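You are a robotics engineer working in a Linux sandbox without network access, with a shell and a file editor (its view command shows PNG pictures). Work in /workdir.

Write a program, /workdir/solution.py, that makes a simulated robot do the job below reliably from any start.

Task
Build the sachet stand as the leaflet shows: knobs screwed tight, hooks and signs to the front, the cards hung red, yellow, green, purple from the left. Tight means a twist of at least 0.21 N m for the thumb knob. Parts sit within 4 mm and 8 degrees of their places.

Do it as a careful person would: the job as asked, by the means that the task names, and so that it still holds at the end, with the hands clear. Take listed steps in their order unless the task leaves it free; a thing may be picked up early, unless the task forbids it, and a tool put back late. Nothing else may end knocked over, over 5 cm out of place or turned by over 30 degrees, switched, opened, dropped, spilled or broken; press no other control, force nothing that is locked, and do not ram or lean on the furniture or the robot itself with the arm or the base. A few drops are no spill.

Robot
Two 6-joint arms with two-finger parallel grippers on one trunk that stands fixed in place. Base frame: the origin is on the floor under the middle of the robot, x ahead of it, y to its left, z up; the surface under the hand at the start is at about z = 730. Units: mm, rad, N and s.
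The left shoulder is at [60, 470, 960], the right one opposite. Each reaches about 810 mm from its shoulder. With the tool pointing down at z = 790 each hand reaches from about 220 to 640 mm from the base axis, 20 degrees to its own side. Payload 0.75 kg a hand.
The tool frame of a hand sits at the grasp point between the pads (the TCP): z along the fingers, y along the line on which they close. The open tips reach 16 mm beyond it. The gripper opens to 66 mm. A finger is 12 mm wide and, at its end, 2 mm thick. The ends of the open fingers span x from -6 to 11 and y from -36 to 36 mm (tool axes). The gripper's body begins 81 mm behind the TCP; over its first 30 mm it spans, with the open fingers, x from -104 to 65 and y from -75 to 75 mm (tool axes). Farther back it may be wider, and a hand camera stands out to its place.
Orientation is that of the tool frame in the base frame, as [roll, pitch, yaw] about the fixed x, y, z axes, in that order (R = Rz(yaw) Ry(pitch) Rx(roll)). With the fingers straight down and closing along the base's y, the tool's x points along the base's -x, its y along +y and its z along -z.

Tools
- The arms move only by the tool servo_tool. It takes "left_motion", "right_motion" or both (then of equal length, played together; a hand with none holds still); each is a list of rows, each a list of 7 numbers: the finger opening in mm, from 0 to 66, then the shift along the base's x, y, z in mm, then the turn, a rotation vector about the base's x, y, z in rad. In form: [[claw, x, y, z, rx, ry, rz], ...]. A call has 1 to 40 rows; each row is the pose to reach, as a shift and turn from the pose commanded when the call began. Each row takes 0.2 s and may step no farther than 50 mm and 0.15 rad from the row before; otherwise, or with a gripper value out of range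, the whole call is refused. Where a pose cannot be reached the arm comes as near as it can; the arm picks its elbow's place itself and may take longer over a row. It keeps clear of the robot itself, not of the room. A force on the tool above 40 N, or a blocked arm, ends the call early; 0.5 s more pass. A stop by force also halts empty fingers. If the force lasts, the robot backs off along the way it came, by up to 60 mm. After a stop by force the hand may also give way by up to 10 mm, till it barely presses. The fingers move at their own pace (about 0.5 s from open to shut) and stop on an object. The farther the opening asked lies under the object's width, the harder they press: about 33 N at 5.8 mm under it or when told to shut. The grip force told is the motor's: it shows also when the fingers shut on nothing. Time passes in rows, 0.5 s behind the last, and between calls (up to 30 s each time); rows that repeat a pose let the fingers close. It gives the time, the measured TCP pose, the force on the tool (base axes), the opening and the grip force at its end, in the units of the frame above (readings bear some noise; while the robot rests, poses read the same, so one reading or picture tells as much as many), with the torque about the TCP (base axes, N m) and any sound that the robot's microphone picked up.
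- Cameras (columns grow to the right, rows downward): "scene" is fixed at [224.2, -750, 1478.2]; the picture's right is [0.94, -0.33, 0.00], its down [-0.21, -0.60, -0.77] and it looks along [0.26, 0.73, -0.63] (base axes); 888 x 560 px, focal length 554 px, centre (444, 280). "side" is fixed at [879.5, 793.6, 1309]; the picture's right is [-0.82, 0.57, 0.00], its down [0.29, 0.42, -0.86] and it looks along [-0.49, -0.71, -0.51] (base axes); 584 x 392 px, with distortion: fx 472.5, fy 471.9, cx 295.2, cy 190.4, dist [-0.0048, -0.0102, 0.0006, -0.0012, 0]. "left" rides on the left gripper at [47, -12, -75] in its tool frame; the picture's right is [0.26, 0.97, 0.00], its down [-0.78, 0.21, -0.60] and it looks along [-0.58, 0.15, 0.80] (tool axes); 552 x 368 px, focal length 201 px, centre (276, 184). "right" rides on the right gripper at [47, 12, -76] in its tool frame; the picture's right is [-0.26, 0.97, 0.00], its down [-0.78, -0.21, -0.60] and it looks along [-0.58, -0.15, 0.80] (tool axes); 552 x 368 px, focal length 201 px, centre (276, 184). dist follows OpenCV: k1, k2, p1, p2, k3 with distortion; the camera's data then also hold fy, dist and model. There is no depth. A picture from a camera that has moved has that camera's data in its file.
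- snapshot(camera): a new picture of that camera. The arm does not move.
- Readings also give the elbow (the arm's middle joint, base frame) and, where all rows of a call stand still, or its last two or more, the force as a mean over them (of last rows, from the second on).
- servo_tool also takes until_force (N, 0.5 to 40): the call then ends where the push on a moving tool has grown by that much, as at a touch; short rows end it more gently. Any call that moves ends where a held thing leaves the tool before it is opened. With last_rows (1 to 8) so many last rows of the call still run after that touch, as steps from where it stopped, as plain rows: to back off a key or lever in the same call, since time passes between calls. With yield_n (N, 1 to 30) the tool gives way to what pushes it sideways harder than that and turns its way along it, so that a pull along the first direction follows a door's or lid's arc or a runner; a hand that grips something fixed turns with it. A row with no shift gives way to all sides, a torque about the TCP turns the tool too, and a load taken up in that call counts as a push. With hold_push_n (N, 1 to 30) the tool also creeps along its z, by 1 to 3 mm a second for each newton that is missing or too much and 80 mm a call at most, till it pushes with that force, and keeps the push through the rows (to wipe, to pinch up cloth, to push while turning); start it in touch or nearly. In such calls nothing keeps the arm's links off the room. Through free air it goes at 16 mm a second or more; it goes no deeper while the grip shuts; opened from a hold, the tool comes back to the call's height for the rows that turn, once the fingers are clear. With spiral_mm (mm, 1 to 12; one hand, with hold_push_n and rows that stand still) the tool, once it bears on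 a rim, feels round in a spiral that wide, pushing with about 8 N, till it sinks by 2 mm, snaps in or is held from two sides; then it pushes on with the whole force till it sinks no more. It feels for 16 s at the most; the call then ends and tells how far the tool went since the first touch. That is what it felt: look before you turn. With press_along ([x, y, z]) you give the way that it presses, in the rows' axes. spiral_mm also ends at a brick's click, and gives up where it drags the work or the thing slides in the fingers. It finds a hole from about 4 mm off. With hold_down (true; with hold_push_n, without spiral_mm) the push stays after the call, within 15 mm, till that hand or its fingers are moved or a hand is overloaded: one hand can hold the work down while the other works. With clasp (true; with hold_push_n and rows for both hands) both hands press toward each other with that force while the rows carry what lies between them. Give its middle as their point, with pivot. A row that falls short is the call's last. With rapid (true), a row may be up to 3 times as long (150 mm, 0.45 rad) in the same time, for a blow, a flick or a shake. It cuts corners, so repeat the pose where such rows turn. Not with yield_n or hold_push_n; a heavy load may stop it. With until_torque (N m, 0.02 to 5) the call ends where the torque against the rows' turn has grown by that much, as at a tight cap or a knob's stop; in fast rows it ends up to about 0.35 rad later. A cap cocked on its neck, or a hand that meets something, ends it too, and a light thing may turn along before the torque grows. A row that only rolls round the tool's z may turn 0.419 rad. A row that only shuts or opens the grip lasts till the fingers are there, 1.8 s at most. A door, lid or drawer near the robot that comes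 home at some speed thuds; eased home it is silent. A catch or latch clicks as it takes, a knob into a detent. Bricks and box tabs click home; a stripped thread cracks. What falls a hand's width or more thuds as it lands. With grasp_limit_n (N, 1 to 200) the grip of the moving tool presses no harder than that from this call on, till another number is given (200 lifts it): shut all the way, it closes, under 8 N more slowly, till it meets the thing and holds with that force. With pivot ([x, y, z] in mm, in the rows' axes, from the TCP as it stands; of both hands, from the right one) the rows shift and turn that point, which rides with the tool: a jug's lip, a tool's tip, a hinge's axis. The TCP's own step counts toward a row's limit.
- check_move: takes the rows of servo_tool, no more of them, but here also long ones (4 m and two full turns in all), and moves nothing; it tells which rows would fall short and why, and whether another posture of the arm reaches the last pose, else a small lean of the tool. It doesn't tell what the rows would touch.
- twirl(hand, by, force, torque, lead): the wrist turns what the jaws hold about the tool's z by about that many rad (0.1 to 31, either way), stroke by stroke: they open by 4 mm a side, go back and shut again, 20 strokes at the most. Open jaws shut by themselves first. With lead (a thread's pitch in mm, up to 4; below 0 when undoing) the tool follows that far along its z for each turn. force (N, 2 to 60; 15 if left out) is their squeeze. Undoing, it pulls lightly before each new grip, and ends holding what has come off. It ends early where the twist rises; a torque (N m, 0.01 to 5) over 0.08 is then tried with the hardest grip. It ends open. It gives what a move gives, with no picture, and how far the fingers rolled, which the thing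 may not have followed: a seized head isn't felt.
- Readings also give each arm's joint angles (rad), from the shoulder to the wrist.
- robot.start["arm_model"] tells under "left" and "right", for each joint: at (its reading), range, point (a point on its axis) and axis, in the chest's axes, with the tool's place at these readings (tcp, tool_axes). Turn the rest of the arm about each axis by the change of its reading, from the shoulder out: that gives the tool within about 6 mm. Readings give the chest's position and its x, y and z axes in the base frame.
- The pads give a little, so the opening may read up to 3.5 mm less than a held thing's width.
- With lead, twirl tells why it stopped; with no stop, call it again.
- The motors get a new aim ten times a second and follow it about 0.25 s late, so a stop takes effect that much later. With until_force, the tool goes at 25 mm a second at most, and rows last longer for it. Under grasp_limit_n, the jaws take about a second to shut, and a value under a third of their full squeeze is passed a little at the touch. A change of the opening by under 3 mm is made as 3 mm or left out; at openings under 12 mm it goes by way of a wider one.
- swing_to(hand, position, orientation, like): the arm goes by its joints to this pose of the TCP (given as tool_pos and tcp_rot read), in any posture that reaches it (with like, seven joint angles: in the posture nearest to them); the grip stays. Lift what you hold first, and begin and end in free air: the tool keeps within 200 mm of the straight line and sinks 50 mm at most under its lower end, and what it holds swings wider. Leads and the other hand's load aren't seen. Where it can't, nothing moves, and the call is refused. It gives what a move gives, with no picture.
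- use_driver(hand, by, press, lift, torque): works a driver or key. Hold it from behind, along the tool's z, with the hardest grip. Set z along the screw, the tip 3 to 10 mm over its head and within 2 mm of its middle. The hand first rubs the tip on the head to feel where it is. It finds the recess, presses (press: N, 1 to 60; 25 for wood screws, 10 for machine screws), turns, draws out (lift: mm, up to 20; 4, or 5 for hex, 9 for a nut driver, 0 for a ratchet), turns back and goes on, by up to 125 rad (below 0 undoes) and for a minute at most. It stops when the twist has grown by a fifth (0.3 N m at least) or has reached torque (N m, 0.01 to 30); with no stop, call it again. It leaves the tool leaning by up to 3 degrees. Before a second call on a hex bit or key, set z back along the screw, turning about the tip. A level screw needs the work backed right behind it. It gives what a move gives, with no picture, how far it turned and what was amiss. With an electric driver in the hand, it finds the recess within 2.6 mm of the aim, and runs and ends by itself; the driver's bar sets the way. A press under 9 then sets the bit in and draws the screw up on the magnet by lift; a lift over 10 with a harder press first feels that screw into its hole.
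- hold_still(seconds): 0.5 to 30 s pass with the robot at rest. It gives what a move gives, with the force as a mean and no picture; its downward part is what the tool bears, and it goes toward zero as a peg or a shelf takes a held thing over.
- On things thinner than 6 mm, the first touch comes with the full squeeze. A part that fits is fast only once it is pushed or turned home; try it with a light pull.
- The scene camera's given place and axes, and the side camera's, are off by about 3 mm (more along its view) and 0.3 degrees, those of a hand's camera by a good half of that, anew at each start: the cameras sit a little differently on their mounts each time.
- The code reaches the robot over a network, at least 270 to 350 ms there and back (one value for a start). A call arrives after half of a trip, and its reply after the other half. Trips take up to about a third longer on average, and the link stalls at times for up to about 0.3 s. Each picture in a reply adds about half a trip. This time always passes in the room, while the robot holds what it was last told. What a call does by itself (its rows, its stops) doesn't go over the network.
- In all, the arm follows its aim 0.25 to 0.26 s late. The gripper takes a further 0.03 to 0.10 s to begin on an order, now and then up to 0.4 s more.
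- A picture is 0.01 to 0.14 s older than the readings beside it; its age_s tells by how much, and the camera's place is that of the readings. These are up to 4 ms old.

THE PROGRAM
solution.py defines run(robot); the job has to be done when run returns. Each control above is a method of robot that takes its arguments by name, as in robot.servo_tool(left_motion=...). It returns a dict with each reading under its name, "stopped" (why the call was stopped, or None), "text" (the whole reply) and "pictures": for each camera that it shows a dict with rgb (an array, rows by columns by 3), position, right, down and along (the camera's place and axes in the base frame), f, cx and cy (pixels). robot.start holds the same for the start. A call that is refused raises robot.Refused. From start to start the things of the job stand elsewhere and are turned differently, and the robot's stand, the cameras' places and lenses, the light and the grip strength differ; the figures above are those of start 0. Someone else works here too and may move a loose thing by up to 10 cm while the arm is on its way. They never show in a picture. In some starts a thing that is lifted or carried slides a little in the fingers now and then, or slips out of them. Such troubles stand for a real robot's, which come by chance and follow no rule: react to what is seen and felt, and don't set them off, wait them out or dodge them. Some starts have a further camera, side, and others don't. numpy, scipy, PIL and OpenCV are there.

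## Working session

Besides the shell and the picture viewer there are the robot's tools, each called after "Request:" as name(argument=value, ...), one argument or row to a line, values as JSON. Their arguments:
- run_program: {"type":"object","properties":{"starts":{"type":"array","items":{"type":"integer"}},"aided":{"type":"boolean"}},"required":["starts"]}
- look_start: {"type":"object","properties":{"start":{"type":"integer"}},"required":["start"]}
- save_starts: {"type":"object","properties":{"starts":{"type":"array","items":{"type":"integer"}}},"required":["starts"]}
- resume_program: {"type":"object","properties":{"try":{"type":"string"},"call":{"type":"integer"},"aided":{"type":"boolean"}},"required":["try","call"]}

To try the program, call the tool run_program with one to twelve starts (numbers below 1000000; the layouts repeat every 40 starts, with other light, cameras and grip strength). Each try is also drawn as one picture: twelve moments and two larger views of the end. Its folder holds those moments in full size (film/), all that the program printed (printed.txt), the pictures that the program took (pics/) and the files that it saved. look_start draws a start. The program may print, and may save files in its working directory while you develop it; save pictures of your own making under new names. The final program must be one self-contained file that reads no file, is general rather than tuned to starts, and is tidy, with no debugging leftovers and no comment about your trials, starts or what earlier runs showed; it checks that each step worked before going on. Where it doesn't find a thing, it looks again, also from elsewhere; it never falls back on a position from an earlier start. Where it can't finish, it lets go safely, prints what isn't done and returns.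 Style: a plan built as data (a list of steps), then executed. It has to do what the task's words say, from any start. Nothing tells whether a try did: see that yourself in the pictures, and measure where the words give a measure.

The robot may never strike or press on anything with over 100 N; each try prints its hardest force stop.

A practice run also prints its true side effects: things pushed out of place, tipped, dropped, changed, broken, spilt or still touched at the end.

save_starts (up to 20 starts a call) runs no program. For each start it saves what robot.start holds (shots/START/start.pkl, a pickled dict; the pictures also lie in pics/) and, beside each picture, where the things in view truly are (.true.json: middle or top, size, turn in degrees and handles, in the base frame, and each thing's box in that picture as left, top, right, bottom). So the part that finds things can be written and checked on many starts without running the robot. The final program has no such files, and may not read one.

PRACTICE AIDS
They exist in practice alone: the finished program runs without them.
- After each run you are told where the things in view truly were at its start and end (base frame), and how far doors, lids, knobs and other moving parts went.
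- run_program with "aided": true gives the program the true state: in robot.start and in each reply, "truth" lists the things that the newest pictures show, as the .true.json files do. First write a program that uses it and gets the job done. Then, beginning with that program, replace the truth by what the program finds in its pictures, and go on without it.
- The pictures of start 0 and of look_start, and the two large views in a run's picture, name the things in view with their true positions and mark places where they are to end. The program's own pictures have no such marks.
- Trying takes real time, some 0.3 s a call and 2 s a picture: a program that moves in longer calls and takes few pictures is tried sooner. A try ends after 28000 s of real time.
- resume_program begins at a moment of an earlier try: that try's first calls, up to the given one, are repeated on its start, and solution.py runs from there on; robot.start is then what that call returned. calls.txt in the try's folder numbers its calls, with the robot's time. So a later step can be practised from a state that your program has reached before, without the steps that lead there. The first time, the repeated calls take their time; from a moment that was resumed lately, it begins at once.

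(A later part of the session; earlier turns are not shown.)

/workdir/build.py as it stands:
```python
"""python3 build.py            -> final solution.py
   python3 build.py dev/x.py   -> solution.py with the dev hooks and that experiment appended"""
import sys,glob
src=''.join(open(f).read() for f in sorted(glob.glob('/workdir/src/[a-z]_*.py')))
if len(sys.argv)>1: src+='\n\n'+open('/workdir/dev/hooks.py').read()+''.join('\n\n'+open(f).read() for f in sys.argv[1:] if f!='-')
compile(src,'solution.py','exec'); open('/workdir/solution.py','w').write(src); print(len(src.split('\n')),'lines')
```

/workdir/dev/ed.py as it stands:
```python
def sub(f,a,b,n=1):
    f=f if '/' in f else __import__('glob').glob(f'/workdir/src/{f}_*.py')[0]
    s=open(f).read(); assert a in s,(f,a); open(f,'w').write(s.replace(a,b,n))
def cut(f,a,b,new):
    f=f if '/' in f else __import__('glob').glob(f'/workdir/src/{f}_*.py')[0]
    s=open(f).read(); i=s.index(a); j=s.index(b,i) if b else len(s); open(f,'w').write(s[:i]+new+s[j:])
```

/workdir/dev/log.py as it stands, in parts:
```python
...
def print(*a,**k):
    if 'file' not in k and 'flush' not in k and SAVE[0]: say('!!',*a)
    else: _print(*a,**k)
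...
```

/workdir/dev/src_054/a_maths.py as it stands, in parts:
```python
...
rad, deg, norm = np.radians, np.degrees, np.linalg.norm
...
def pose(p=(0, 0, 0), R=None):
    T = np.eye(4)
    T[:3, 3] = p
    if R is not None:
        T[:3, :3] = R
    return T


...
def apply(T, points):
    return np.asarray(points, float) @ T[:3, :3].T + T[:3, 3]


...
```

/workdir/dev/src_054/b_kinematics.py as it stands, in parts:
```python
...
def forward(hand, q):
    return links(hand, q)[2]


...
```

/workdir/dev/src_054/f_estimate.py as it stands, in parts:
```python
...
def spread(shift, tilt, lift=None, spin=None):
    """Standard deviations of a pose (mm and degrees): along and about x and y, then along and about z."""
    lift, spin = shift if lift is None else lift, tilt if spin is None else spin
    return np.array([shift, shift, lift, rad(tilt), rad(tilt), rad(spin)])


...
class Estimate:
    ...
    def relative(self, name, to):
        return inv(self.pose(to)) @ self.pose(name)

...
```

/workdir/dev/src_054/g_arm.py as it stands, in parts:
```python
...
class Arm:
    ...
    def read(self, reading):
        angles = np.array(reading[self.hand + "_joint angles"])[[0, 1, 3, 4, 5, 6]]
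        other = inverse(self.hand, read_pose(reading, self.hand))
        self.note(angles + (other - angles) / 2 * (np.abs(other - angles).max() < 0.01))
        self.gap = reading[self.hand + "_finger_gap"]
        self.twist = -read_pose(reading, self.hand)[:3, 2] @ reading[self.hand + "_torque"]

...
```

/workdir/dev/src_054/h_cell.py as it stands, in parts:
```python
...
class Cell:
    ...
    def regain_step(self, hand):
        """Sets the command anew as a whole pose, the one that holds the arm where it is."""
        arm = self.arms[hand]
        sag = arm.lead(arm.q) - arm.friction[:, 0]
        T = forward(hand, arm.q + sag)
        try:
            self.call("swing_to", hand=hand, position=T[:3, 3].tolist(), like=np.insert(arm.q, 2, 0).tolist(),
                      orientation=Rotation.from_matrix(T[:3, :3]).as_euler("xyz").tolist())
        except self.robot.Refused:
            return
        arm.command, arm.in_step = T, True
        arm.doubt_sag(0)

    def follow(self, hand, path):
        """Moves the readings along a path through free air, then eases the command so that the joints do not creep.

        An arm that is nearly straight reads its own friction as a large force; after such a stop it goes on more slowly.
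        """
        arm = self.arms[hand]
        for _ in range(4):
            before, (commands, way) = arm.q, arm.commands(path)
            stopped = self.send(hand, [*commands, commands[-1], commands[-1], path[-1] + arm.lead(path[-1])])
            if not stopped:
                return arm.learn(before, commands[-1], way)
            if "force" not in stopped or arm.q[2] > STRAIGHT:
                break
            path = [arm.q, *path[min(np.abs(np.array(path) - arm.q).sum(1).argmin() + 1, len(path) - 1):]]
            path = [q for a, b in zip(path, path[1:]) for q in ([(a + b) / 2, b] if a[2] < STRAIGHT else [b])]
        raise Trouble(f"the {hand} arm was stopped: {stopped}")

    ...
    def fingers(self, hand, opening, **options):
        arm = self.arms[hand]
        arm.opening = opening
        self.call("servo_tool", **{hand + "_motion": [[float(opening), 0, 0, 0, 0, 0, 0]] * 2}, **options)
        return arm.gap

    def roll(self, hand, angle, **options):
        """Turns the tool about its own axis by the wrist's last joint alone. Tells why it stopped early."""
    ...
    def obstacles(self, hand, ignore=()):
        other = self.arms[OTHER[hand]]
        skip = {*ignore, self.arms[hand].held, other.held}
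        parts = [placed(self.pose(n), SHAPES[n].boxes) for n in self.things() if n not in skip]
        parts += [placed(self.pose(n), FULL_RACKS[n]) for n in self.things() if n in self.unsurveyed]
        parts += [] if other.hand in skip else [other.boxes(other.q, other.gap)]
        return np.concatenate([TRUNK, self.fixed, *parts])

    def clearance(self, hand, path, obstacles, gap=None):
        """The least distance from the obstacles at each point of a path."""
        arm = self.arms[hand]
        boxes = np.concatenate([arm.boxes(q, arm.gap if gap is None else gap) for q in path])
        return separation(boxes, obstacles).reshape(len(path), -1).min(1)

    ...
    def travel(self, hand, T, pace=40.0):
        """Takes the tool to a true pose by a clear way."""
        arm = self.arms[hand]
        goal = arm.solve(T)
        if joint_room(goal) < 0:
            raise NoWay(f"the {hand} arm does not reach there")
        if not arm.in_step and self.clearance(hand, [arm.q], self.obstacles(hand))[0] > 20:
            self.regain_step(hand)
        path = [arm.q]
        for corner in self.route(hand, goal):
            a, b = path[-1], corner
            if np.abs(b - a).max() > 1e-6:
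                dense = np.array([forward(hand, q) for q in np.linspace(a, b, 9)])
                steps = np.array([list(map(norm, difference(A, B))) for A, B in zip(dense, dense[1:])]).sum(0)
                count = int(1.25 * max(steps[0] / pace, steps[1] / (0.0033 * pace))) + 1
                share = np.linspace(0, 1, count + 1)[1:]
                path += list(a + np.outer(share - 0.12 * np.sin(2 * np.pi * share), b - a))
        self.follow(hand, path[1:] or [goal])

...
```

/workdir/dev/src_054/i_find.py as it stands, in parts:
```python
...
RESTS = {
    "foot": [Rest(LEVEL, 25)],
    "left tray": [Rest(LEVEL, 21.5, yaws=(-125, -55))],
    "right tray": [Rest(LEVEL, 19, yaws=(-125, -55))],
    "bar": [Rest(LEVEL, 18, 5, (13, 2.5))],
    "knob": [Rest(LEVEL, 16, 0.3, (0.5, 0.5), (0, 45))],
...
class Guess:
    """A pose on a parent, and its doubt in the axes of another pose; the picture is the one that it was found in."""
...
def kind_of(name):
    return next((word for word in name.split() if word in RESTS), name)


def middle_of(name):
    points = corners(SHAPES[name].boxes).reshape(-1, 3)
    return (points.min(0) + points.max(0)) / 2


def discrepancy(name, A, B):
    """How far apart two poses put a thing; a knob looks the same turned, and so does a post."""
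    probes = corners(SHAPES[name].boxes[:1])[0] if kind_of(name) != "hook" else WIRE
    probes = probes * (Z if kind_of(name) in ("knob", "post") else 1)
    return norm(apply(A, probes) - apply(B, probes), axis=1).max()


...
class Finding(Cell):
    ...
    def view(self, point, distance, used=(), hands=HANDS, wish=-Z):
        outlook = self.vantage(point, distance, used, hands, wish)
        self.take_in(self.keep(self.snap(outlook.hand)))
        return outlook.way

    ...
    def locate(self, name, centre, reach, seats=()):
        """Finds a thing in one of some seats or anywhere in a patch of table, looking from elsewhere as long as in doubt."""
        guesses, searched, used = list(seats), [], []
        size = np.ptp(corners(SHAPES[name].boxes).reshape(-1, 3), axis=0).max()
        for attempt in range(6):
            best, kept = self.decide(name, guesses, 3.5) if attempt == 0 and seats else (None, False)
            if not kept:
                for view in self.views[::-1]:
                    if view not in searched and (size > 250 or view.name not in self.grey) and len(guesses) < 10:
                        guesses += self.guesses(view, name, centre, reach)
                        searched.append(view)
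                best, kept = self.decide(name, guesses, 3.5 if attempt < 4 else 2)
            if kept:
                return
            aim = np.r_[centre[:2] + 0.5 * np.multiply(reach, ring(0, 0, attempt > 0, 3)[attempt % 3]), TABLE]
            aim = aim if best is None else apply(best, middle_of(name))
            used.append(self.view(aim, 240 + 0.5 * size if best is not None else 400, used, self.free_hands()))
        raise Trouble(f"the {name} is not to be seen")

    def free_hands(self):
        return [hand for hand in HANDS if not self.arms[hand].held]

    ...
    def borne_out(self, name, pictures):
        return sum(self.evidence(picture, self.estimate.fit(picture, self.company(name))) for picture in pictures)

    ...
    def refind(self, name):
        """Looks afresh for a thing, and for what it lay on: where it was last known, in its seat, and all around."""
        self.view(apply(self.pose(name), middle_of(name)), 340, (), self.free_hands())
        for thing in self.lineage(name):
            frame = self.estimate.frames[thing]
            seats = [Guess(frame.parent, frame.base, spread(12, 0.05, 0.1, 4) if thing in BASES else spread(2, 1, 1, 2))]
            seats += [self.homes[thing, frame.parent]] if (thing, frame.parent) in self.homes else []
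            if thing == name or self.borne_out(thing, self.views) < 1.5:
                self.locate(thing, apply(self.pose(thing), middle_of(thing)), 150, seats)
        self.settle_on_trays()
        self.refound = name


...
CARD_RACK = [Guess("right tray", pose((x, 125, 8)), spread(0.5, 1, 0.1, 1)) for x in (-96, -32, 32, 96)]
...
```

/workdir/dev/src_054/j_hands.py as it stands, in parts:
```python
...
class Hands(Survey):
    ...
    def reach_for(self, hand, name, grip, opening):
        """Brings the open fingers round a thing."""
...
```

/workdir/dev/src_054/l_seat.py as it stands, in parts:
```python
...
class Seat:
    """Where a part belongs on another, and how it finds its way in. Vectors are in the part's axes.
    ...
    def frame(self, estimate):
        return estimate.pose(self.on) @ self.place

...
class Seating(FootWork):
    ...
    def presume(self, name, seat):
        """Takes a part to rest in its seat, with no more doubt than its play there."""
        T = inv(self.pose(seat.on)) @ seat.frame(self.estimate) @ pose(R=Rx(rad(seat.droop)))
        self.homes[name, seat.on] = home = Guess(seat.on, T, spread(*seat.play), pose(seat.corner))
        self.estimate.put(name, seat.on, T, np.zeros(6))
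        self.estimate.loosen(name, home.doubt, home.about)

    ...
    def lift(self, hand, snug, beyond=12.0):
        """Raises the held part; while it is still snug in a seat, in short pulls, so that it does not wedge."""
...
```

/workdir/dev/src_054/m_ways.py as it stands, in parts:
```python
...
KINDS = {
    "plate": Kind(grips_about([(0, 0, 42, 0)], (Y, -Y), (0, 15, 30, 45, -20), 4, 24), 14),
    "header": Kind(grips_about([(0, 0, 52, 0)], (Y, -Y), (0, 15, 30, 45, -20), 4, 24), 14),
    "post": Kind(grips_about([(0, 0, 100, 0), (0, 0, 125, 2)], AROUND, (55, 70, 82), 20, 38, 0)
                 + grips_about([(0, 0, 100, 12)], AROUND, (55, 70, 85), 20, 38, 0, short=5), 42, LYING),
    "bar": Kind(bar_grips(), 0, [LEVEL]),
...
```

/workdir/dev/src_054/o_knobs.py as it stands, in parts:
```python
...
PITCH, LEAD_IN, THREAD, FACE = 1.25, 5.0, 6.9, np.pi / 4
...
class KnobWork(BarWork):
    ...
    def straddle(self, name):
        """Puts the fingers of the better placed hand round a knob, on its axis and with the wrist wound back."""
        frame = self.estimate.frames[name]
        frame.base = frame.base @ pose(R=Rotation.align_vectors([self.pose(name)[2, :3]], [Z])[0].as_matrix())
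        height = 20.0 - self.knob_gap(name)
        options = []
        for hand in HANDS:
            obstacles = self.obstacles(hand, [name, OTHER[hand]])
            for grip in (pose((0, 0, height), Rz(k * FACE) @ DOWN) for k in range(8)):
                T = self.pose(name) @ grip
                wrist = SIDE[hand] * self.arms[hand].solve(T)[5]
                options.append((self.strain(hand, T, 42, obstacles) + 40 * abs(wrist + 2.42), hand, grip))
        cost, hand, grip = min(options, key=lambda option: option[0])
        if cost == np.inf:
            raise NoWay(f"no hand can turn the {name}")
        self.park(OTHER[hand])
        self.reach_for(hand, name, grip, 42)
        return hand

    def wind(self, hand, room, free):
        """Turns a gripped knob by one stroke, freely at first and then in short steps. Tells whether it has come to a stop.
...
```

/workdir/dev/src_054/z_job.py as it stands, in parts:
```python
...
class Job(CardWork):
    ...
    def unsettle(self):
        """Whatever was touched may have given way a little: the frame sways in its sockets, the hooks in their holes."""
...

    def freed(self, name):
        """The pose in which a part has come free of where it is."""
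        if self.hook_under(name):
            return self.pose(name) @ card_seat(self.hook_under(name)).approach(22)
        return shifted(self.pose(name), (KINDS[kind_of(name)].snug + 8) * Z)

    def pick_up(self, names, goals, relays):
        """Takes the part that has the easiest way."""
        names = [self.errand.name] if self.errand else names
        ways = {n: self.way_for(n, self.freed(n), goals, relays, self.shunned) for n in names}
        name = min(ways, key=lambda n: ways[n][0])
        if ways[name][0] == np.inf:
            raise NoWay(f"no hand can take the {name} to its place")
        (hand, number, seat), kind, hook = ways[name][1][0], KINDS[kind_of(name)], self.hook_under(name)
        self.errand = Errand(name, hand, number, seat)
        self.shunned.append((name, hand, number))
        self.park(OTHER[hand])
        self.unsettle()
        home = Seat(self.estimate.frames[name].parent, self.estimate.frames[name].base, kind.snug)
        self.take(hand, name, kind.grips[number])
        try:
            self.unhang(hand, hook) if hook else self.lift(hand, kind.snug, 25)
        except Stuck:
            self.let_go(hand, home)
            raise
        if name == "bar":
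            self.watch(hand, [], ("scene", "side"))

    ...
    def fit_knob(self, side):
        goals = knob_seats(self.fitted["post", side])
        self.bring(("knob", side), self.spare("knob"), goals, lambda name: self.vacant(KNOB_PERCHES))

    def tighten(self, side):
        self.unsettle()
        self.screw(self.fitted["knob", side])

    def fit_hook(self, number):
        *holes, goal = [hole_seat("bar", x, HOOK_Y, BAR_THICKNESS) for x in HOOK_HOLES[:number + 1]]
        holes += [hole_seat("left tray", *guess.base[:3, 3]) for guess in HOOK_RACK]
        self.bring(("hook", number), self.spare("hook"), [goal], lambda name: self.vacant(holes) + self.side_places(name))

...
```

View /workdir/v/a.png

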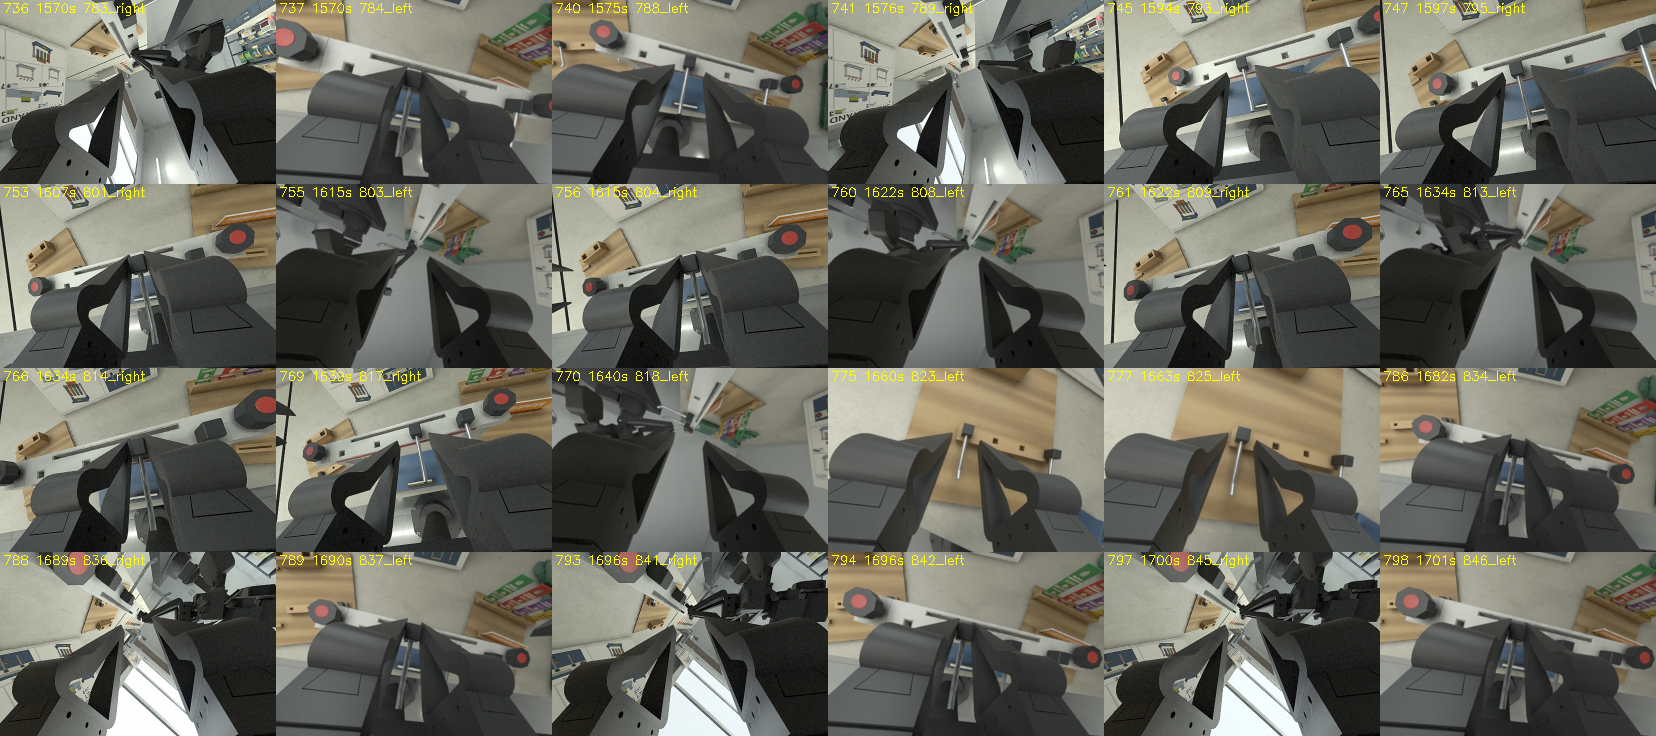

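```bash
cd /workdir; python3 dev/pl.py 056_start111 1815 1990 left,right 4 .75 1; awk '$2>1815 && $2<1900 {printf "%s:%s:%s  ", $1,$2,substr($4,1,4)} END{print ""}' runs/056_start111/calls.txt
```

```text
22 pictures
848:1815.2:snap  849:1817.8:serv  850:1819.2:serv  851:1821.2:serv  852:1823.2:serv  853:1825.4:serv  854:1826.4:serv  855:1827.4:serv  856:1828.8:serv  857:1831.0:serv  858:1831.3:snap  859:1832.3:snap  860:1834.0:swin  861:1836.4:serv  862:1836.7:snap  863:1840.2:serv  864:1840.5:snap  865:1844.5:serv  866:1844.8:snap  867:1852.9:serv  868:1853.2:snap  869:1857.5:serv  870:1857.8:snap  871:1861.5:serv  872:1869.5:serv  873:1869.8:snap  874:1878.0:serv  875:1881.6:serv  876:1881.9:snap  877:1883.3:serv  878:1884.3:serv  879:1884.6:snap  880:1886.1:snap  881:1887.0:snap  882:1893.2:serv  883:1893.5:snap  884:1896.4:serv  885:1896.7:snap  886:1898.6:serv  
```

View /workdir/v/a.png

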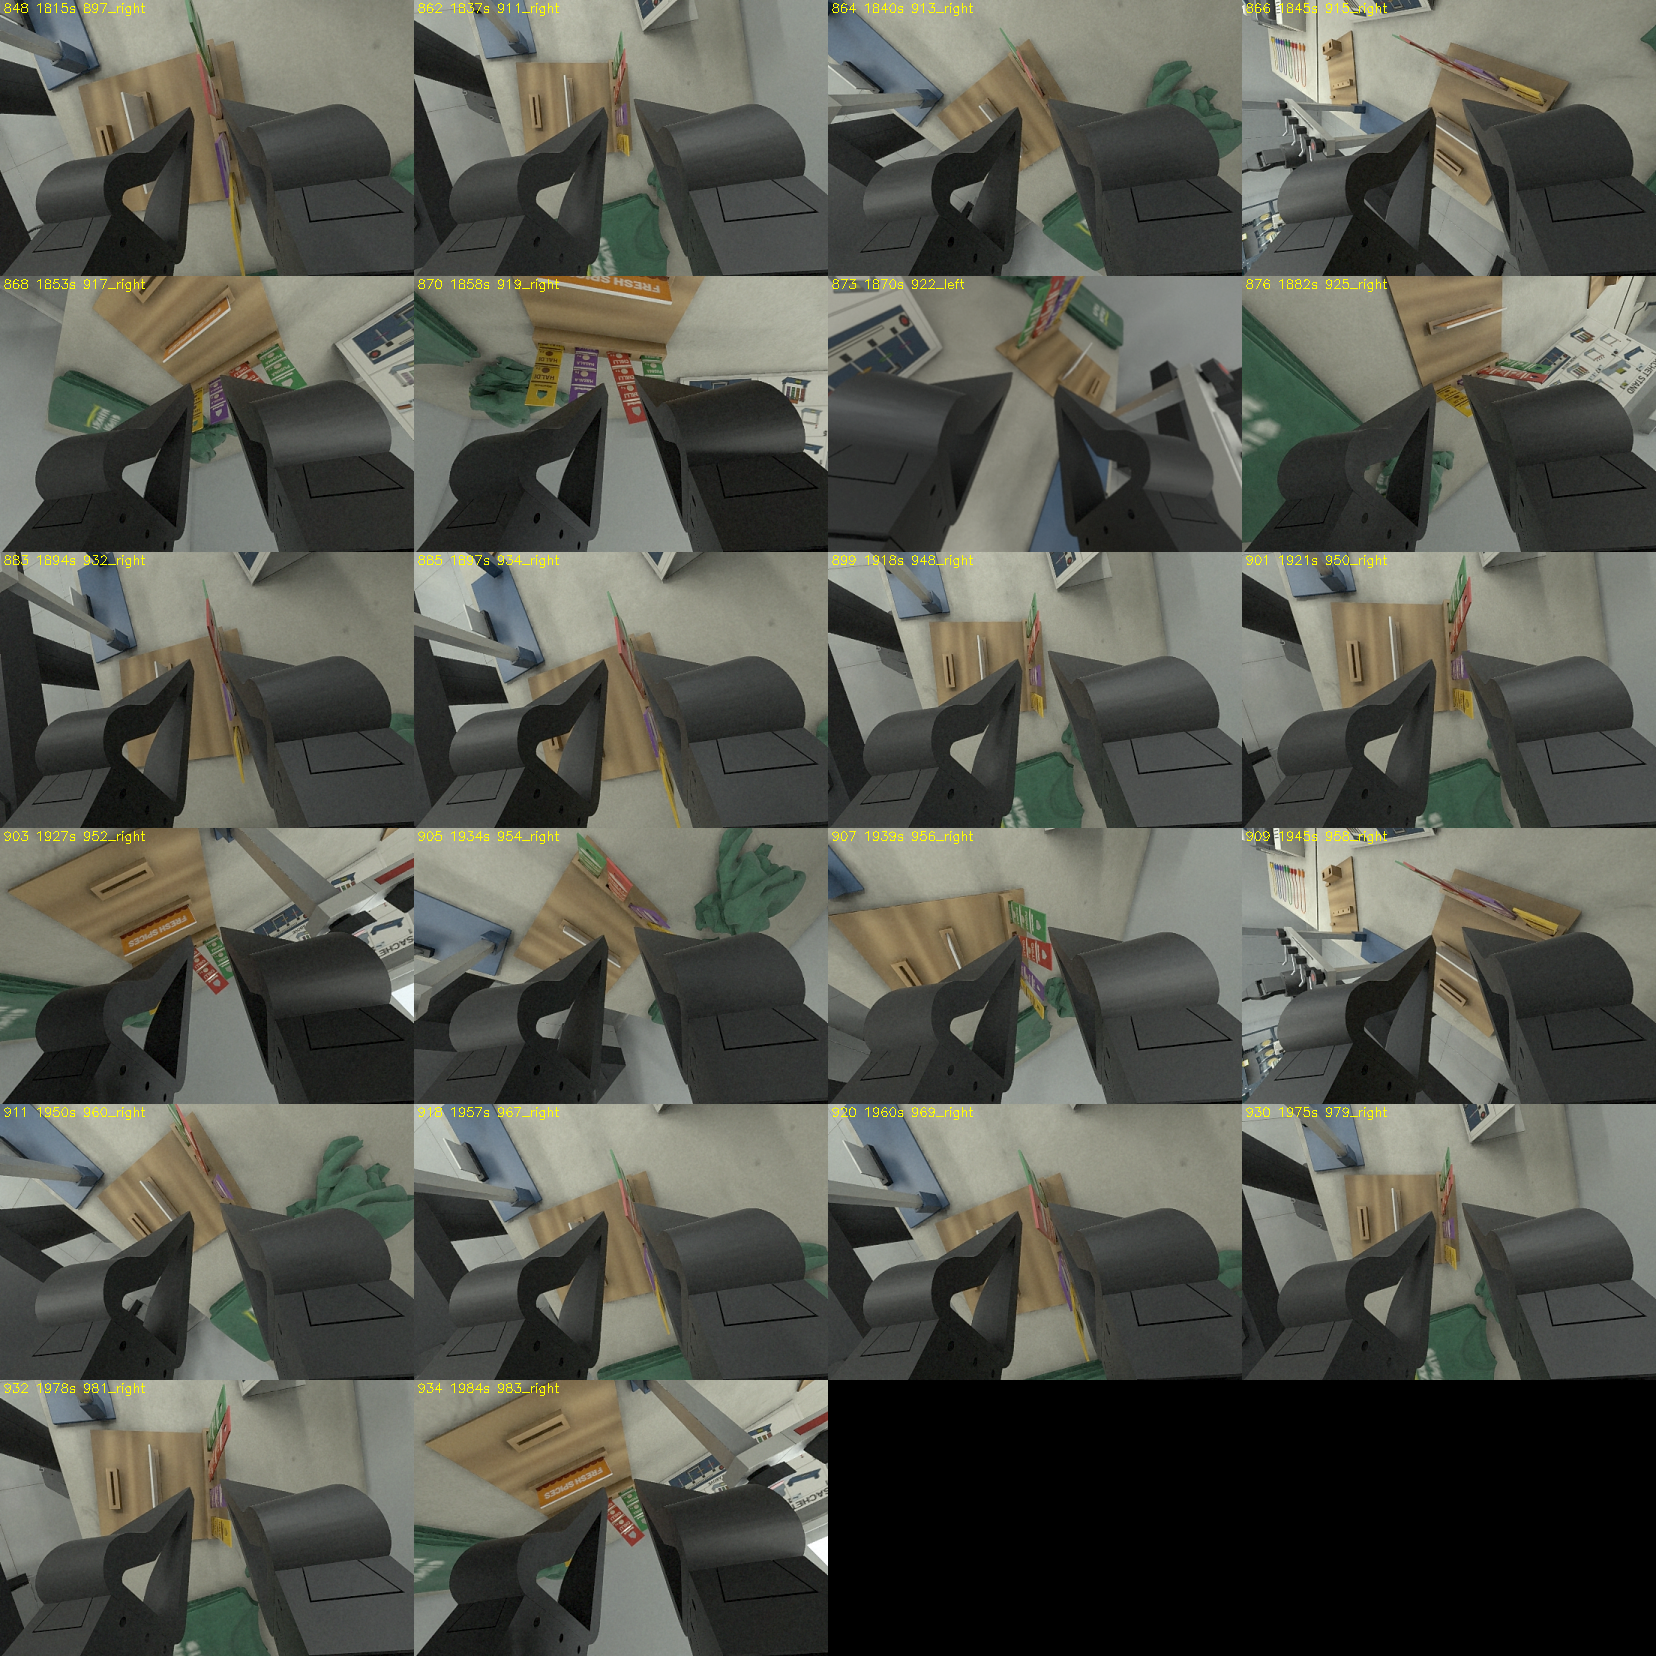

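```bash
cd /workdir; cp -r src dev/src_056; python3 - <<'E'
exec(open('/workdir/dev/ed.py').read())
sub('h','''        """Sets the command anew as a whole pose, the one that holds the arm where it is."""
        arm = self.arms[hand]
''','''        """Sets the command anew as a whole pose, the one that holds the arm where it is."""
        arm = self.arms[hand]
        if arm.in_step:
            return
''')
sub('h','''        if not arm.in_step and self.clearance(hand, [arm.q], self.obstacles(hand))[0] > 20:''','''        if self.clearance(hand, [arm.q], self.obstacles(hand))[0] > 20:''')
sub('o','''        """Puts the fingers of the better placed hand round a knob, on its axis and with the wrist wound back."""''',
'''        """Puts the fingers of the better placed hand round a knob, on its axis and with the wrist wound back.

        A roll stays on that axis only if the command on record is the true one.
        """''')
sub('o','''        self.reach_for(hand, name, grip, 42)
''','''        self.reach_for(hand, name, grip, 42)
        self.regain_step(hand)
''')
sub('o','''            if not stopped:
                self.roll(''','''            if not stopped:
                self.regain_step(hand)
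                self.roll(''')
sub('l','''        self.homes[name, seat.on] = home = Guess(seat.on, T, spread(*seat.play), pose(seat.corner))
''','''        home = Guess(seat.on, T, spread(*seat.play), pose(seat.corner))
        self.homes[name, seat.on] = [home]
''')
sub('i','''        """Looks afresh for a thing, and for what it lay on: where it was last known, in its seat, and all around."""
        self.view(apply(self.pose(name), middle_of(name)), 340, (), self.free_hands())
''','''        """Looks afresh for a thing, and for what it lay on: where it was last known, in its seat, and all around.

        A post that bears something is taken on trust, for little of it shows.
        """
        self.view(apply(self.pose(name), middle_of(name)), 340, (), self.free_hands(), aspect_of(name))
''')
sub('i','''            seats += [self.homes[thing, frame.parent]] if (thing, frame.parent) in self.homes else []
            if thing == name or self.borne_out(thing, self.views) < 1.5:
''','''            seats += self.homes.get((thing, frame.parent), [])
            if thing == name or kind_of(thing) != "post" and self.borne_out(thing, self.views) < 1.5:
''')
sub('i','''def discrepancy(name, A, B):''','''def aspect_of(name):
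    """The direction in which a thing is best looked at; cards and signs show nothing of themselves from above."""
    return -Z if RESTS[kind_of(name)] else X - Z


def discrepancy(name, A, B):''')
sub('i','''            used.append(self.view(aim, 240 + 0.5 * size if best is not None else 400, used, self.free_hands()))''',
'''            distance = 400 if best is None else 240 + 0.5 * size
            used.append(self.view(aim, distance, used, self.free_hands(), aspect_of(name)))''')
sub('z','''    def freed(self, name):''','''    def snug(self, name):
        """How far a part has to rise to leave its seat. A card that has slipped may stick partway up in its slot."""
        full = KINDS[kind_of(name)].snug
        risen = self.estimate.relative(name, "right tray")[2, 3] - CARD_RACK[0].base[2, 3] if kind_of(name) == "card" else 0
        return full - np.clip(risen, 0, full)

    def freed(self, name):''')
sub('z','''(KINDS[kind_of(name)].snug + 8) * Z)''','''(self.snug(name) + 8) * Z)''')
sub('z','''        """Takes the part that has the easiest way."""''','''        """Takes the part that has the easiest way. Should it slip out, it may be back in its seat, or partway down."""''')
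sub('z','''        home = Seat(self.estimate.frames[name].parent, self.estimate.frames[name].base, kind.snug)
''','''        home = Seat(self.estimate.frames[name].parent, self.estimate.frames[name].base, self.snug(name))
        heights = np.arange(0, kind.snug + 1, 11) + home.depth - kind.snug if not hook else [0]
        self.homes[name, None] = [Guess(home.on, home.place @ pose(height * Z), spread(2, 2.5, 4, 3)) for height in heights]
''')
sub('z','''self.lift(hand, kind.snug, 25)''','''self.lift(hand, home.depth, 25)''')
sub('z','''    def tighten(self, side):
        self.unsettle()
''','''    def tighten(self, side):
        """A knob that has come off its stud is set on it again first."""
        name = self.fitted.get(("knob", side))
        if not name or self.estimate.frames[name].parent != self.fitted["post", side]:
            self.fitted.pop(("knob", side), None)
            self.fit_knob(side)
        self.unsettle()
''')
E
grep -n "def spread" -A6 src/*.py; cat dev/t100.py | head -60; cat > dev/x57.py <<'E'

def run(robot):
    job = Job(robot); arm = job.arms["right"]
    show = lambda tag: print(tag, np.round(forward("right", arm.q)[:3, 3], 1), np.round(deg(arm.q), 1), round(arm.gap, 1), arm.in_step)
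    show("start")
    job.regain_step("right"); show("regained")
    job.fingers("right", 0); show("shut")
    for i in range(7):
        job.roll("right", FACE, until_torque=0.2); show("roll")
    job.fingers("right", 42); show("open")
    job.regain_step("right")
    job.roll("right", -7 * FACE); show("back")
    robot.snapshot(camera="right")
    raise SystemError("end of test")
E
python3 build.py dev/x57.py
```

```text
src/f_estimate.py:5:def spread(shift, tilt, lift=None, spin=None):
src/f_estimate.py-6-    """Standard deviations of a pose (mm and degrees): along and about x and y, then along and about z."""
src/f_estimate.py-7-    lift, spin = shift if lift is None else lift, tilt if spin is None else spin
src/f_estimate.py-8-    return np.array([shift, shift, lift, rad(tilt), rad(tilt), rad(spin)])
src/f_estimate.py-9-
src/f_estimate.py-10-
src/f_estimate.py-11-@dataclass
import sys; sys.argv=['x']
exec(open('/workdir/dev/dryall.py').read().split("if __name__")[0])
def cell(f,n,foot):
    r=R(); r.start=pickle.load(open(f'/workdir/shots/{n}/start.pkl','rb')); c=load(f,r,Job)
    c.estimate.put('foot',None,flat(foot[0],foot[1],TABLE,rad(foot[2])),spread(1,.05,.1,.5)); c.unsettle(); return c
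def pic(c,d,n,name,gap):
    cam=n.split('_')[1]; c.grey[cam]=grey_level(cv2.imread(f'{d}/pics/000_{cam}.png')[:,:,::-1].copy())
    j=json.load(open(f'{d}/pics/{n}.json')); j['rgb']=cv2.imread(f'{d}/pics/{n}.png')[:,:,::-1].copy(); j.setdefault('f',j.get('fx'))
    c.arms[cam].gap=gap; o=c.arms[OTHER[cam]]; q=o.q; o.q=o.solve(leaning((260,-600*SIDE[OTHER[cam]],1100))); p=c.picture(cam,j); o.q=q
    p.name=name; c.estimate.put(name,None,camera_pose(j),spread(8,3)); return p
if __name__=='__main__':
  d='/workdir/runs/052_start100'; c=cell('/workdir/runs/046_start60/s18.pkl',20,(332,17,-87)); ims=[]
  for n,gap in (('920_right',18.5),('921_left',31),('929_right',18.5),('982_left',31),('1009_left',31),('977_right',18.5)):
    c.presume('green card',c.seats['green card'])
    p=pic(c,d,n,'view 0',gap); f=c.estimate.fit(p,c.company('foot'),8); c.estimate.accept(f); f=c.look('view 0',c.company('foot'),p)
    g=c.estimate.fit(p,['green card']); print(n,'%.2f'%f.share,g.support,g.counts,c.estimate.likeness(p,'green card').round(1),'ev %.1f'%c.evidence(p,g))
    ims.append(overlay(c.estimate,p,c.company('foot'),k=1.4))
  grid(ims,3,'/workdir/v/a.png')
3341 lines
```

Request:
resume_program(
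  try="056_start112",
  call=468,
)

```text
start 112: the program crashed; ended at 1108 s after 13 calls; force stops 10, the hardest at 40 N; side effects: sachet bar is still touched; picture: runs/057_start112/film.png
truly, at the start (base frame, mm): sachet stand foot middle [512.0, -120.0, 755.0], turned -22.0 degrees; sachet price plate middle [404.0, -469.0, 764.0], turned -88.0 degrees; cross bar middle [495.0, 266.0, 753.0], turned 4.0 degrees; square post middle [609.0, 221.0, 851.0], turned -86.0 degrees; square post middle [614.0, 151.0, 851.0], turned -86.0 degrees; display hook middle [424.0, 202.0, 754.0], turned -86.0 degrees; display hook middle [428.0, 154.0, 754.0], turned -86.0 degrees; display hook middle [432.0, 106.0, 754.0], turned -86.0 degrees; display hook middle [435.0, 58.0, 754.0], turned -86.0 degrees; spice header middle [494.0, -465.0, 769.0], turned -88.0 degrees; chilli sachet card middle [618.0, -428.0, 813.0], turned -88.0 degrees; turmeric sachet card middle [623.0, -556.0, 813.0], turned -88.0 degrees; mint sachet card middle [615.0, -364.0, 813.0], turned -88.0 degrees; masala sachet card middle [620.0, -492.0, 813.0], turned -88.0 degrees; thumb knob middle [624.0, 87.0, 746.0], turned -86.0 degrees; thumb knob middle [555.0, 82.0, 746.0], turned -86.0 degrees
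truly, at the end (base frame, mm): sachet stand foot middle [362.0, -170.0, 755.0], turned -90.0 degrees; sachet price plate middle [315.0, -170.0, 764.0], turned -90.0 degrees; cross bar middle [394.0, -170.0, 945.0], turned -91.0 degrees; square post middle [392.0, -304.0, 851.0], turned -91.0 degrees; square post middle [394.0, -36.0, 851.0], turned -90.0 degrees; display hook middle [423.0, 201.0, 754.0], turned -85.0 degrees; display hook middle [427.0, 154.0, 754.0], turned -85.0 degrees; display hook middle [430.0, 106.0, 754.0], turned -85.0 degrees; display hook middle [434.0, 58.0, 754.0], turned -85.0 degrees; spice header middle [492.0, -465.0, 769.0], turned -88.0 degrees; chilli sachet card middle [616.0, -428.0, 813.0], turned -88.0 degrees; turmeric sachet card middle [621.0, -556.0, 813.0], turned -88.0 degrees; mint sachet card middle [613.0, -365.0, 813.0], turned -88.0 degrees; masala sachet card middle [618.0, -492.0, 813.0], turned -88.0 degrees; thumb knob middle [395.0, -36.0, 967.0], turned 142.0 degrees; thumb knob middle [393.0, -303.0, 960.0], turned 145.0 degrees
start [392.3 -39.5 971.7] [  51.9   43.4   40.     1.2   97.7 -149.5] 41.7 False
regained [392.3 -40.  970.3] [  51.9   43.6   39.9    1.1   97.8 -149.5] 41.7 True
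shut [392.4 -39.9 969.9] [  51.9   43.5   40.3    1.1   97.5 -149.4] 25.2 True
roll [391.7 -39.3 969.9] [  52.    43.5   40.2    1.1   97.5 -126.5] 24.9 False
roll [391.1 -38.3 969.9] [  52.2   43.5   40.1    0.9   97.5 -111.9] 24.9 False
roll [391.  -37.7 969.8] [  52.3   43.5   40.1    0.8   97.3 -104.9] 24.9 False
roll [390.7 -36.9 969.8] [ 52.4  43.5  40.1   0.7  97.2 -97.4] 24.9 False
roll [391.1 -36.9 969.8] [ 52.4  43.5  40.2   0.5  97.1 -92.2] 24.9 False
roll [391.  -36.9 969.6] [ 52.5  43.4  40.5   0.3  96.9 -73.9] 25.2 False
roll [390.9 -36.6 969.9] [ 52.6  43.4  40.5   0.2  96.8 -68.7] 25.2 False
open [391.2 -36.8 969.9] [ 52.6  43.3  40.5   0.1  96.8 -68.9] 42.0 False
back [391.2 -38.7 969.1] [  52.5   43.4   40.6    0.    97.2 -174.3] 42.3 True
Traceback (most recent call last):
  File "solution.py", line 3340, in run
    raise SystemError("end of test")
SystemError: end of test
```

```bash
cd /workdir; cat > dev/x57.py <<'E'

def run(robot):
    job = Job(robot); arm = job.arms["right"]
    call = job.call
    def logged(control, **a):
        r = call(control, **a)
        print(control, len(a.get("right_motion", [])), np.round(forward("right", arm.q)[:3, 3], 1), np.round(deg(arm.q), 1), round(arm.gap, 1), round(arm.twist, 2), r["right_wrist_force"], r["stopped"])
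        return r
    job.call = logged
    if REGAIN: job.regain_step("right")
    job.fingers("right", 0)
    if REGAIN:
        print(job.wind("right", 7 * FACE, 30))
    else:
        for i in range(7): job.roll("right", FACE)
    job.fingers("right", 42)
    robot.snapshot(camera="right")
    raise SystemError("end of test")
REGAIN = False
E
python3 build.py dev/x57.py
```

```text
3346 lines
```

Request:
resume_program(
  try="056_start112",
  call=468,
)

```text
start 112: the program crashed; ended at 1110 s after 10 calls; force stops 0; side effects: none; picture: runs/058_start112/film.png
truly, at the start (base frame, mm): sachet stand foot middle [512.0, -120.0, 755.0], turned -22.0 degrees; sachet price plate middle [404.0, -469.0, 764.0], turned -88.0 degrees; cross bar middle [495.0, 266.0, 753.0], turned 4.0 degrees; square post middle [609.0, 221.0, 851.0], turned -86.0 degrees; square post middle [614.0, 151.0, 851.0], turned -86.0 degrees; display hook middle [424.0, 202.0, 754.0], turned -86.0 degrees; display hook middle [428.0, 154.0, 754.0], turned -86.0 degrees; display hook middle [432.0, 106.0, 754.0], turned -86.0 degrees; display hook middle [435.0, 58.0, 754.0], turned -86.0 degrees; spice header middle [494.0, -465.0, 769.0], turned -88.0 degrees; chilli sachet card middle [618.0, -428.0, 813.0], turned -88.0 degrees; turmeric sachet card middle [623.0, -556.0, 813.0], turned -88.0 degrees; mint sachet card middle [615.0, -364.0, 813.0], turned -88.0 degrees; masala sachet card middle [620.0, -492.0, 813.0], turned -88.0 degrees; thumb knob middle [624.0, 87.0, 746.0], turned -86.0 degrees; thumb knob middle [555.0, 82.0, 746.0], turned -86.0 degrees
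truly, at the end (base frame, mm): sachet stand foot middle [362.0, -170.0, 755.0], turned -90.0 degrees; sachet price plate middle [315.0, -170.0, 764.0], turned -90.0 degrees; cross bar middle [391.0, -171.0, 945.0], turned -90.0 degrees; square post middle [391.0, -304.0, 851.0], turned -91.0 degrees; square post middle [393.0, -37.0, 851.0], turned -90.0 degrees; display hook middle [423.0, 201.0, 754.0], turned -85.0 degrees; display hook middle [427.0, 154.0, 754.0], turned -85.0 degrees; display hook middle [431.0, 106.0, 754.0], turned -85.0 degrees; display hook middle [434.0, 58.0, 754.0], turned -85.0 degrees; spice header middle [492.0, -465.0, 769.0], turned -88.0 degrees; chilli sachet card middle [616.0, -428.0, 813.0], turned -88.0 degrees; turmeric sachet card middle [621.0, -556.0, 813.0], turned -88.0 degrees; mint sachet card middle [613.0, -365.0, 813.0], turned -88.0 degrees; masala sachet card middle [618.0, -492.0, 813.0], turned -88.0 degrees; thumb knob middle [492.0, -8.0, 738.0], turned 142.0 degrees; thumb knob middle [391.0, -304.0, 960.0], turned 145.0 degrees
servo_tool 2 [392.1 -39.7 975. ] [  51.9   43.4   39.3    1.2   98.2 -149.5] 25.5 -0.02 [-10.9, -12.7, -9.2] None
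servo_tool 7 [392.9 -40.3 986.6] [  52.6   43.4   37.2   -1.    99.9 -104.5] 25.5 0.08 [-10.4, -13.5, -3.3] None
servo_tool 7 [392.8 -40.4 988.5] [ 52.8  46.4  31.3  -1.6 104.6 -59.5] 25.5 0.07 [-0.5, -1.1, 3.2] None
servo_tool 7 [392.6 -40.2 989. ] [ 52.6  51.7  21.2  -1.  111.6 -14.7] 25.5 0.03 [-3.6, -5.8, 0.3] None
servo_tool 7 [392.3 -39.3 984.7] [ 51.9  55.6  14.2   1.3 115.6  30.4] 25.5 0.0 [2.2, 3.9, 2.0] None
servo_tool 7 [392.6 -38.2 977.3] [ 51.2  53.3  20.3   3.5 111.8  75.4] 25.2 0.03 [-7.5, -9.1, -6.9] None
servo_tool 7 [392.8 -36.8 976.2] [ 51.   48.5  29.8   4.2 105.  120. ] 25.2 0.01 [17.7, 22.6, 8.9] None
servo_tool 7 [394.4 -37.8 976.5] [ 51.   44.7  36.8   3.5  99.6 164.9] 25.2 0.06 [24.1, 28.6, 11.7] None
servo_tool 2 [394.2 -37.5 976.5] [ 51.1  44.7  36.8   3.4  99.5 165. ] 42.3 0.03 [0.7, 1.3, 0.7] None
Traceback (most recent call last):
  File "solution.py", line 3344, in run
    raise SystemError("end of test")
SystemError: end of test
```

```bash
cd /workdir; sed -i 's/REGAIN = False/REGAIN = True/' dev/x57.py; python3 build.py dev/x57.py
```

```text
3346 lines
```

Request:
resume_program(
  try="056_start112",
  call=468,
)

```text
start 112: the program crashed; ended at 1102 s after 9 calls; force stops 0; side effects: none; picture: runs/059_start112/film.png
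truly, at the start (base frame, mm): sachet stand foot middle [512.0, -120.0, 755.0], turned -22.0 degrees; sachet price plate middle [404.0, -469.0, 764.0], turned -88.0 degrees; cross bar middle [495.0, 266.0, 753.0], turned 4.0 degrees; square post middle [609.0, 221.0, 851.0], turned -86.0 degrees; square post middle [614.0, 151.0, 851.0], turned -86.0 degrees; display hook middle [424.0, 202.0, 754.0], turned -86.0 degrees; display hook middle [428.0, 154.0, 754.0], turned -86.0 degrees; display hook middle [432.0, 106.0, 754.0], turned -86.0 degrees; display hook middle [435.0, 58.0, 754.0], turned -86.0 degrees; spice header middle [494.0, -465.0, 769.0], turned -88.0 degrees; chilli sachet card middle [618.0, -428.0, 813.0], turned -88.0 degrees; turmeric sachet card middle [623.0, -556.0, 813.0], turned -88.0 degrees; mint sachet card middle [615.0, -364.0, 813.0], turned -88.0 degrees; masala sachet card middle [620.0, -492.0, 813.0], turned -88.0 degrees; thumb knob middle [624.0, 87.0, 746.0], turned -86.0 degrees; thumb knob middle [555.0, 82.0, 746.0], turned -86.0 degrees
truly, at the end (base frame, mm): sachet stand foot middle [362.0, -170.0, 755.0], turned -90.0 degrees; sachet price plate middle [315.0, -170.0, 764.0], turned -90.0 degrees; cross bar middle [392.0, -171.0, 945.0], turned -91.0 degrees; square post middle [391.0, -304.0, 851.0], turned -92.0 degrees; square post middle [392.0, -36.0, 851.0], turned -91.0 degrees; display hook middle [423.0, 201.0, 754.0], turned -85.0 degrees; display hook middle [427.0, 154.0, 754.0], turned -85.0 degrees; display hook middle [430.0, 106.0, 754.0], turned -85.0 degrees; display hook middle [434.0, 58.0, 754.0], turned -85.0 degrees; spice header middle [492.0, -465.0, 769.0], turned -88.0 degrees;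 chilli sachet card middle [616.0, -428.0, 813.0], turned -88.0 degrees; turmeric sachet card middle [621.0, -556.0, 813.0], turned -88.0 degrees; mint sachet card middle [613.0, -365.0, 813.0], turned -88.0 degrees; masala sachet card middle [618.0, -492.0, 813.0], turned -88.0 degrees; thumb knob middle [392.0, -36.0, 967.0], turned 163.0 degrees; thumb knob middle [391.0, -304.0, 960.0], turned 145.0 degrees
swing_to 0 [392.4 -39.9 969.7] [  51.9   43.7   39.9    1.1   97.8 -149.5] 41.7 0.02 [3.2, 5.2, 8.0] None
servo_tool 2 [392.6 -39.7 969.7] [  51.9   43.7   39.9    1.1   97.7 -149.5] 25.2 0.05 [-11.1, -14.4, 0.0] None
servo_tool 15 [392.6 -38.7 969.7] [  51.9   43.7   39.9    1.2   97.5 -123.4] 24.9 -0.09 [-6.7, -10.2, -3.7] stopped in row 3 (right hand): the torque grew by the amount asked; the commanded pose is now the measured one
servo_tool 3 [391.7 -38.  969.7] [  52.1   43.7   39.9    1.1   97.5 -110.5] 24.9 0.23 [-14.0, -19.7, -10.6] None
servo_tool 3 [391.4 -37.3 969.7] [ 52.2  43.7  39.8   1.   97.5 -96.1] 24.9 0.38 [-11.3, -16.3, -10.0] None
servo_tool 3 [391.  -36.8 969.9] [ 52.3  43.7  39.7   0.9  97.5 -88.1] 24.9 0.44 [-14.3, -20.2, -11.3] None
servo_tool 2 [390.8 -37.3 970.4] [ 52.3  43.8  39.6   0.8  97.7 -88.2] 24.9 0.08 [-16.9, -24.1, -12.1] None
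True
servo_tool 2 [391.5 -37.3 970.7] [ 52.3  43.7  39.6   0.6  97.6 -88.3] 42.0 -0.02 [-3.7, -4.7, -2.3] None
Traceback (most recent call last):
  File "solution.py", line 3344, in run
    raise SystemError("end of test")
SystemError: end of test
```

```bash
cd /workdir; python3 - <<'E'
exec(open('/workdir/dev/ed.py').read())
sub('o','''            if not stopped:
                self.regain_step(hand)
                self.roll(''','''            self.regain_step(hand)
            if not stopped:
                self.roll(''')
E
python3 build.py; python3 dev/unused.py; awk 'length>125' solution.py; cd dev; timeout 60 python3 dryall.py 12 14 2>&1 | tail -8; cd ..; python3 build.py; cp -r src dev/src_060
```

```text
3245 lines
[]
never loaded ['_', 'hang', 'lay_bar', 'run']
methods unused ['lay_bar', 'hang']
12 25s rss 139 foot(337,-59,-89)  
3245 lines
```

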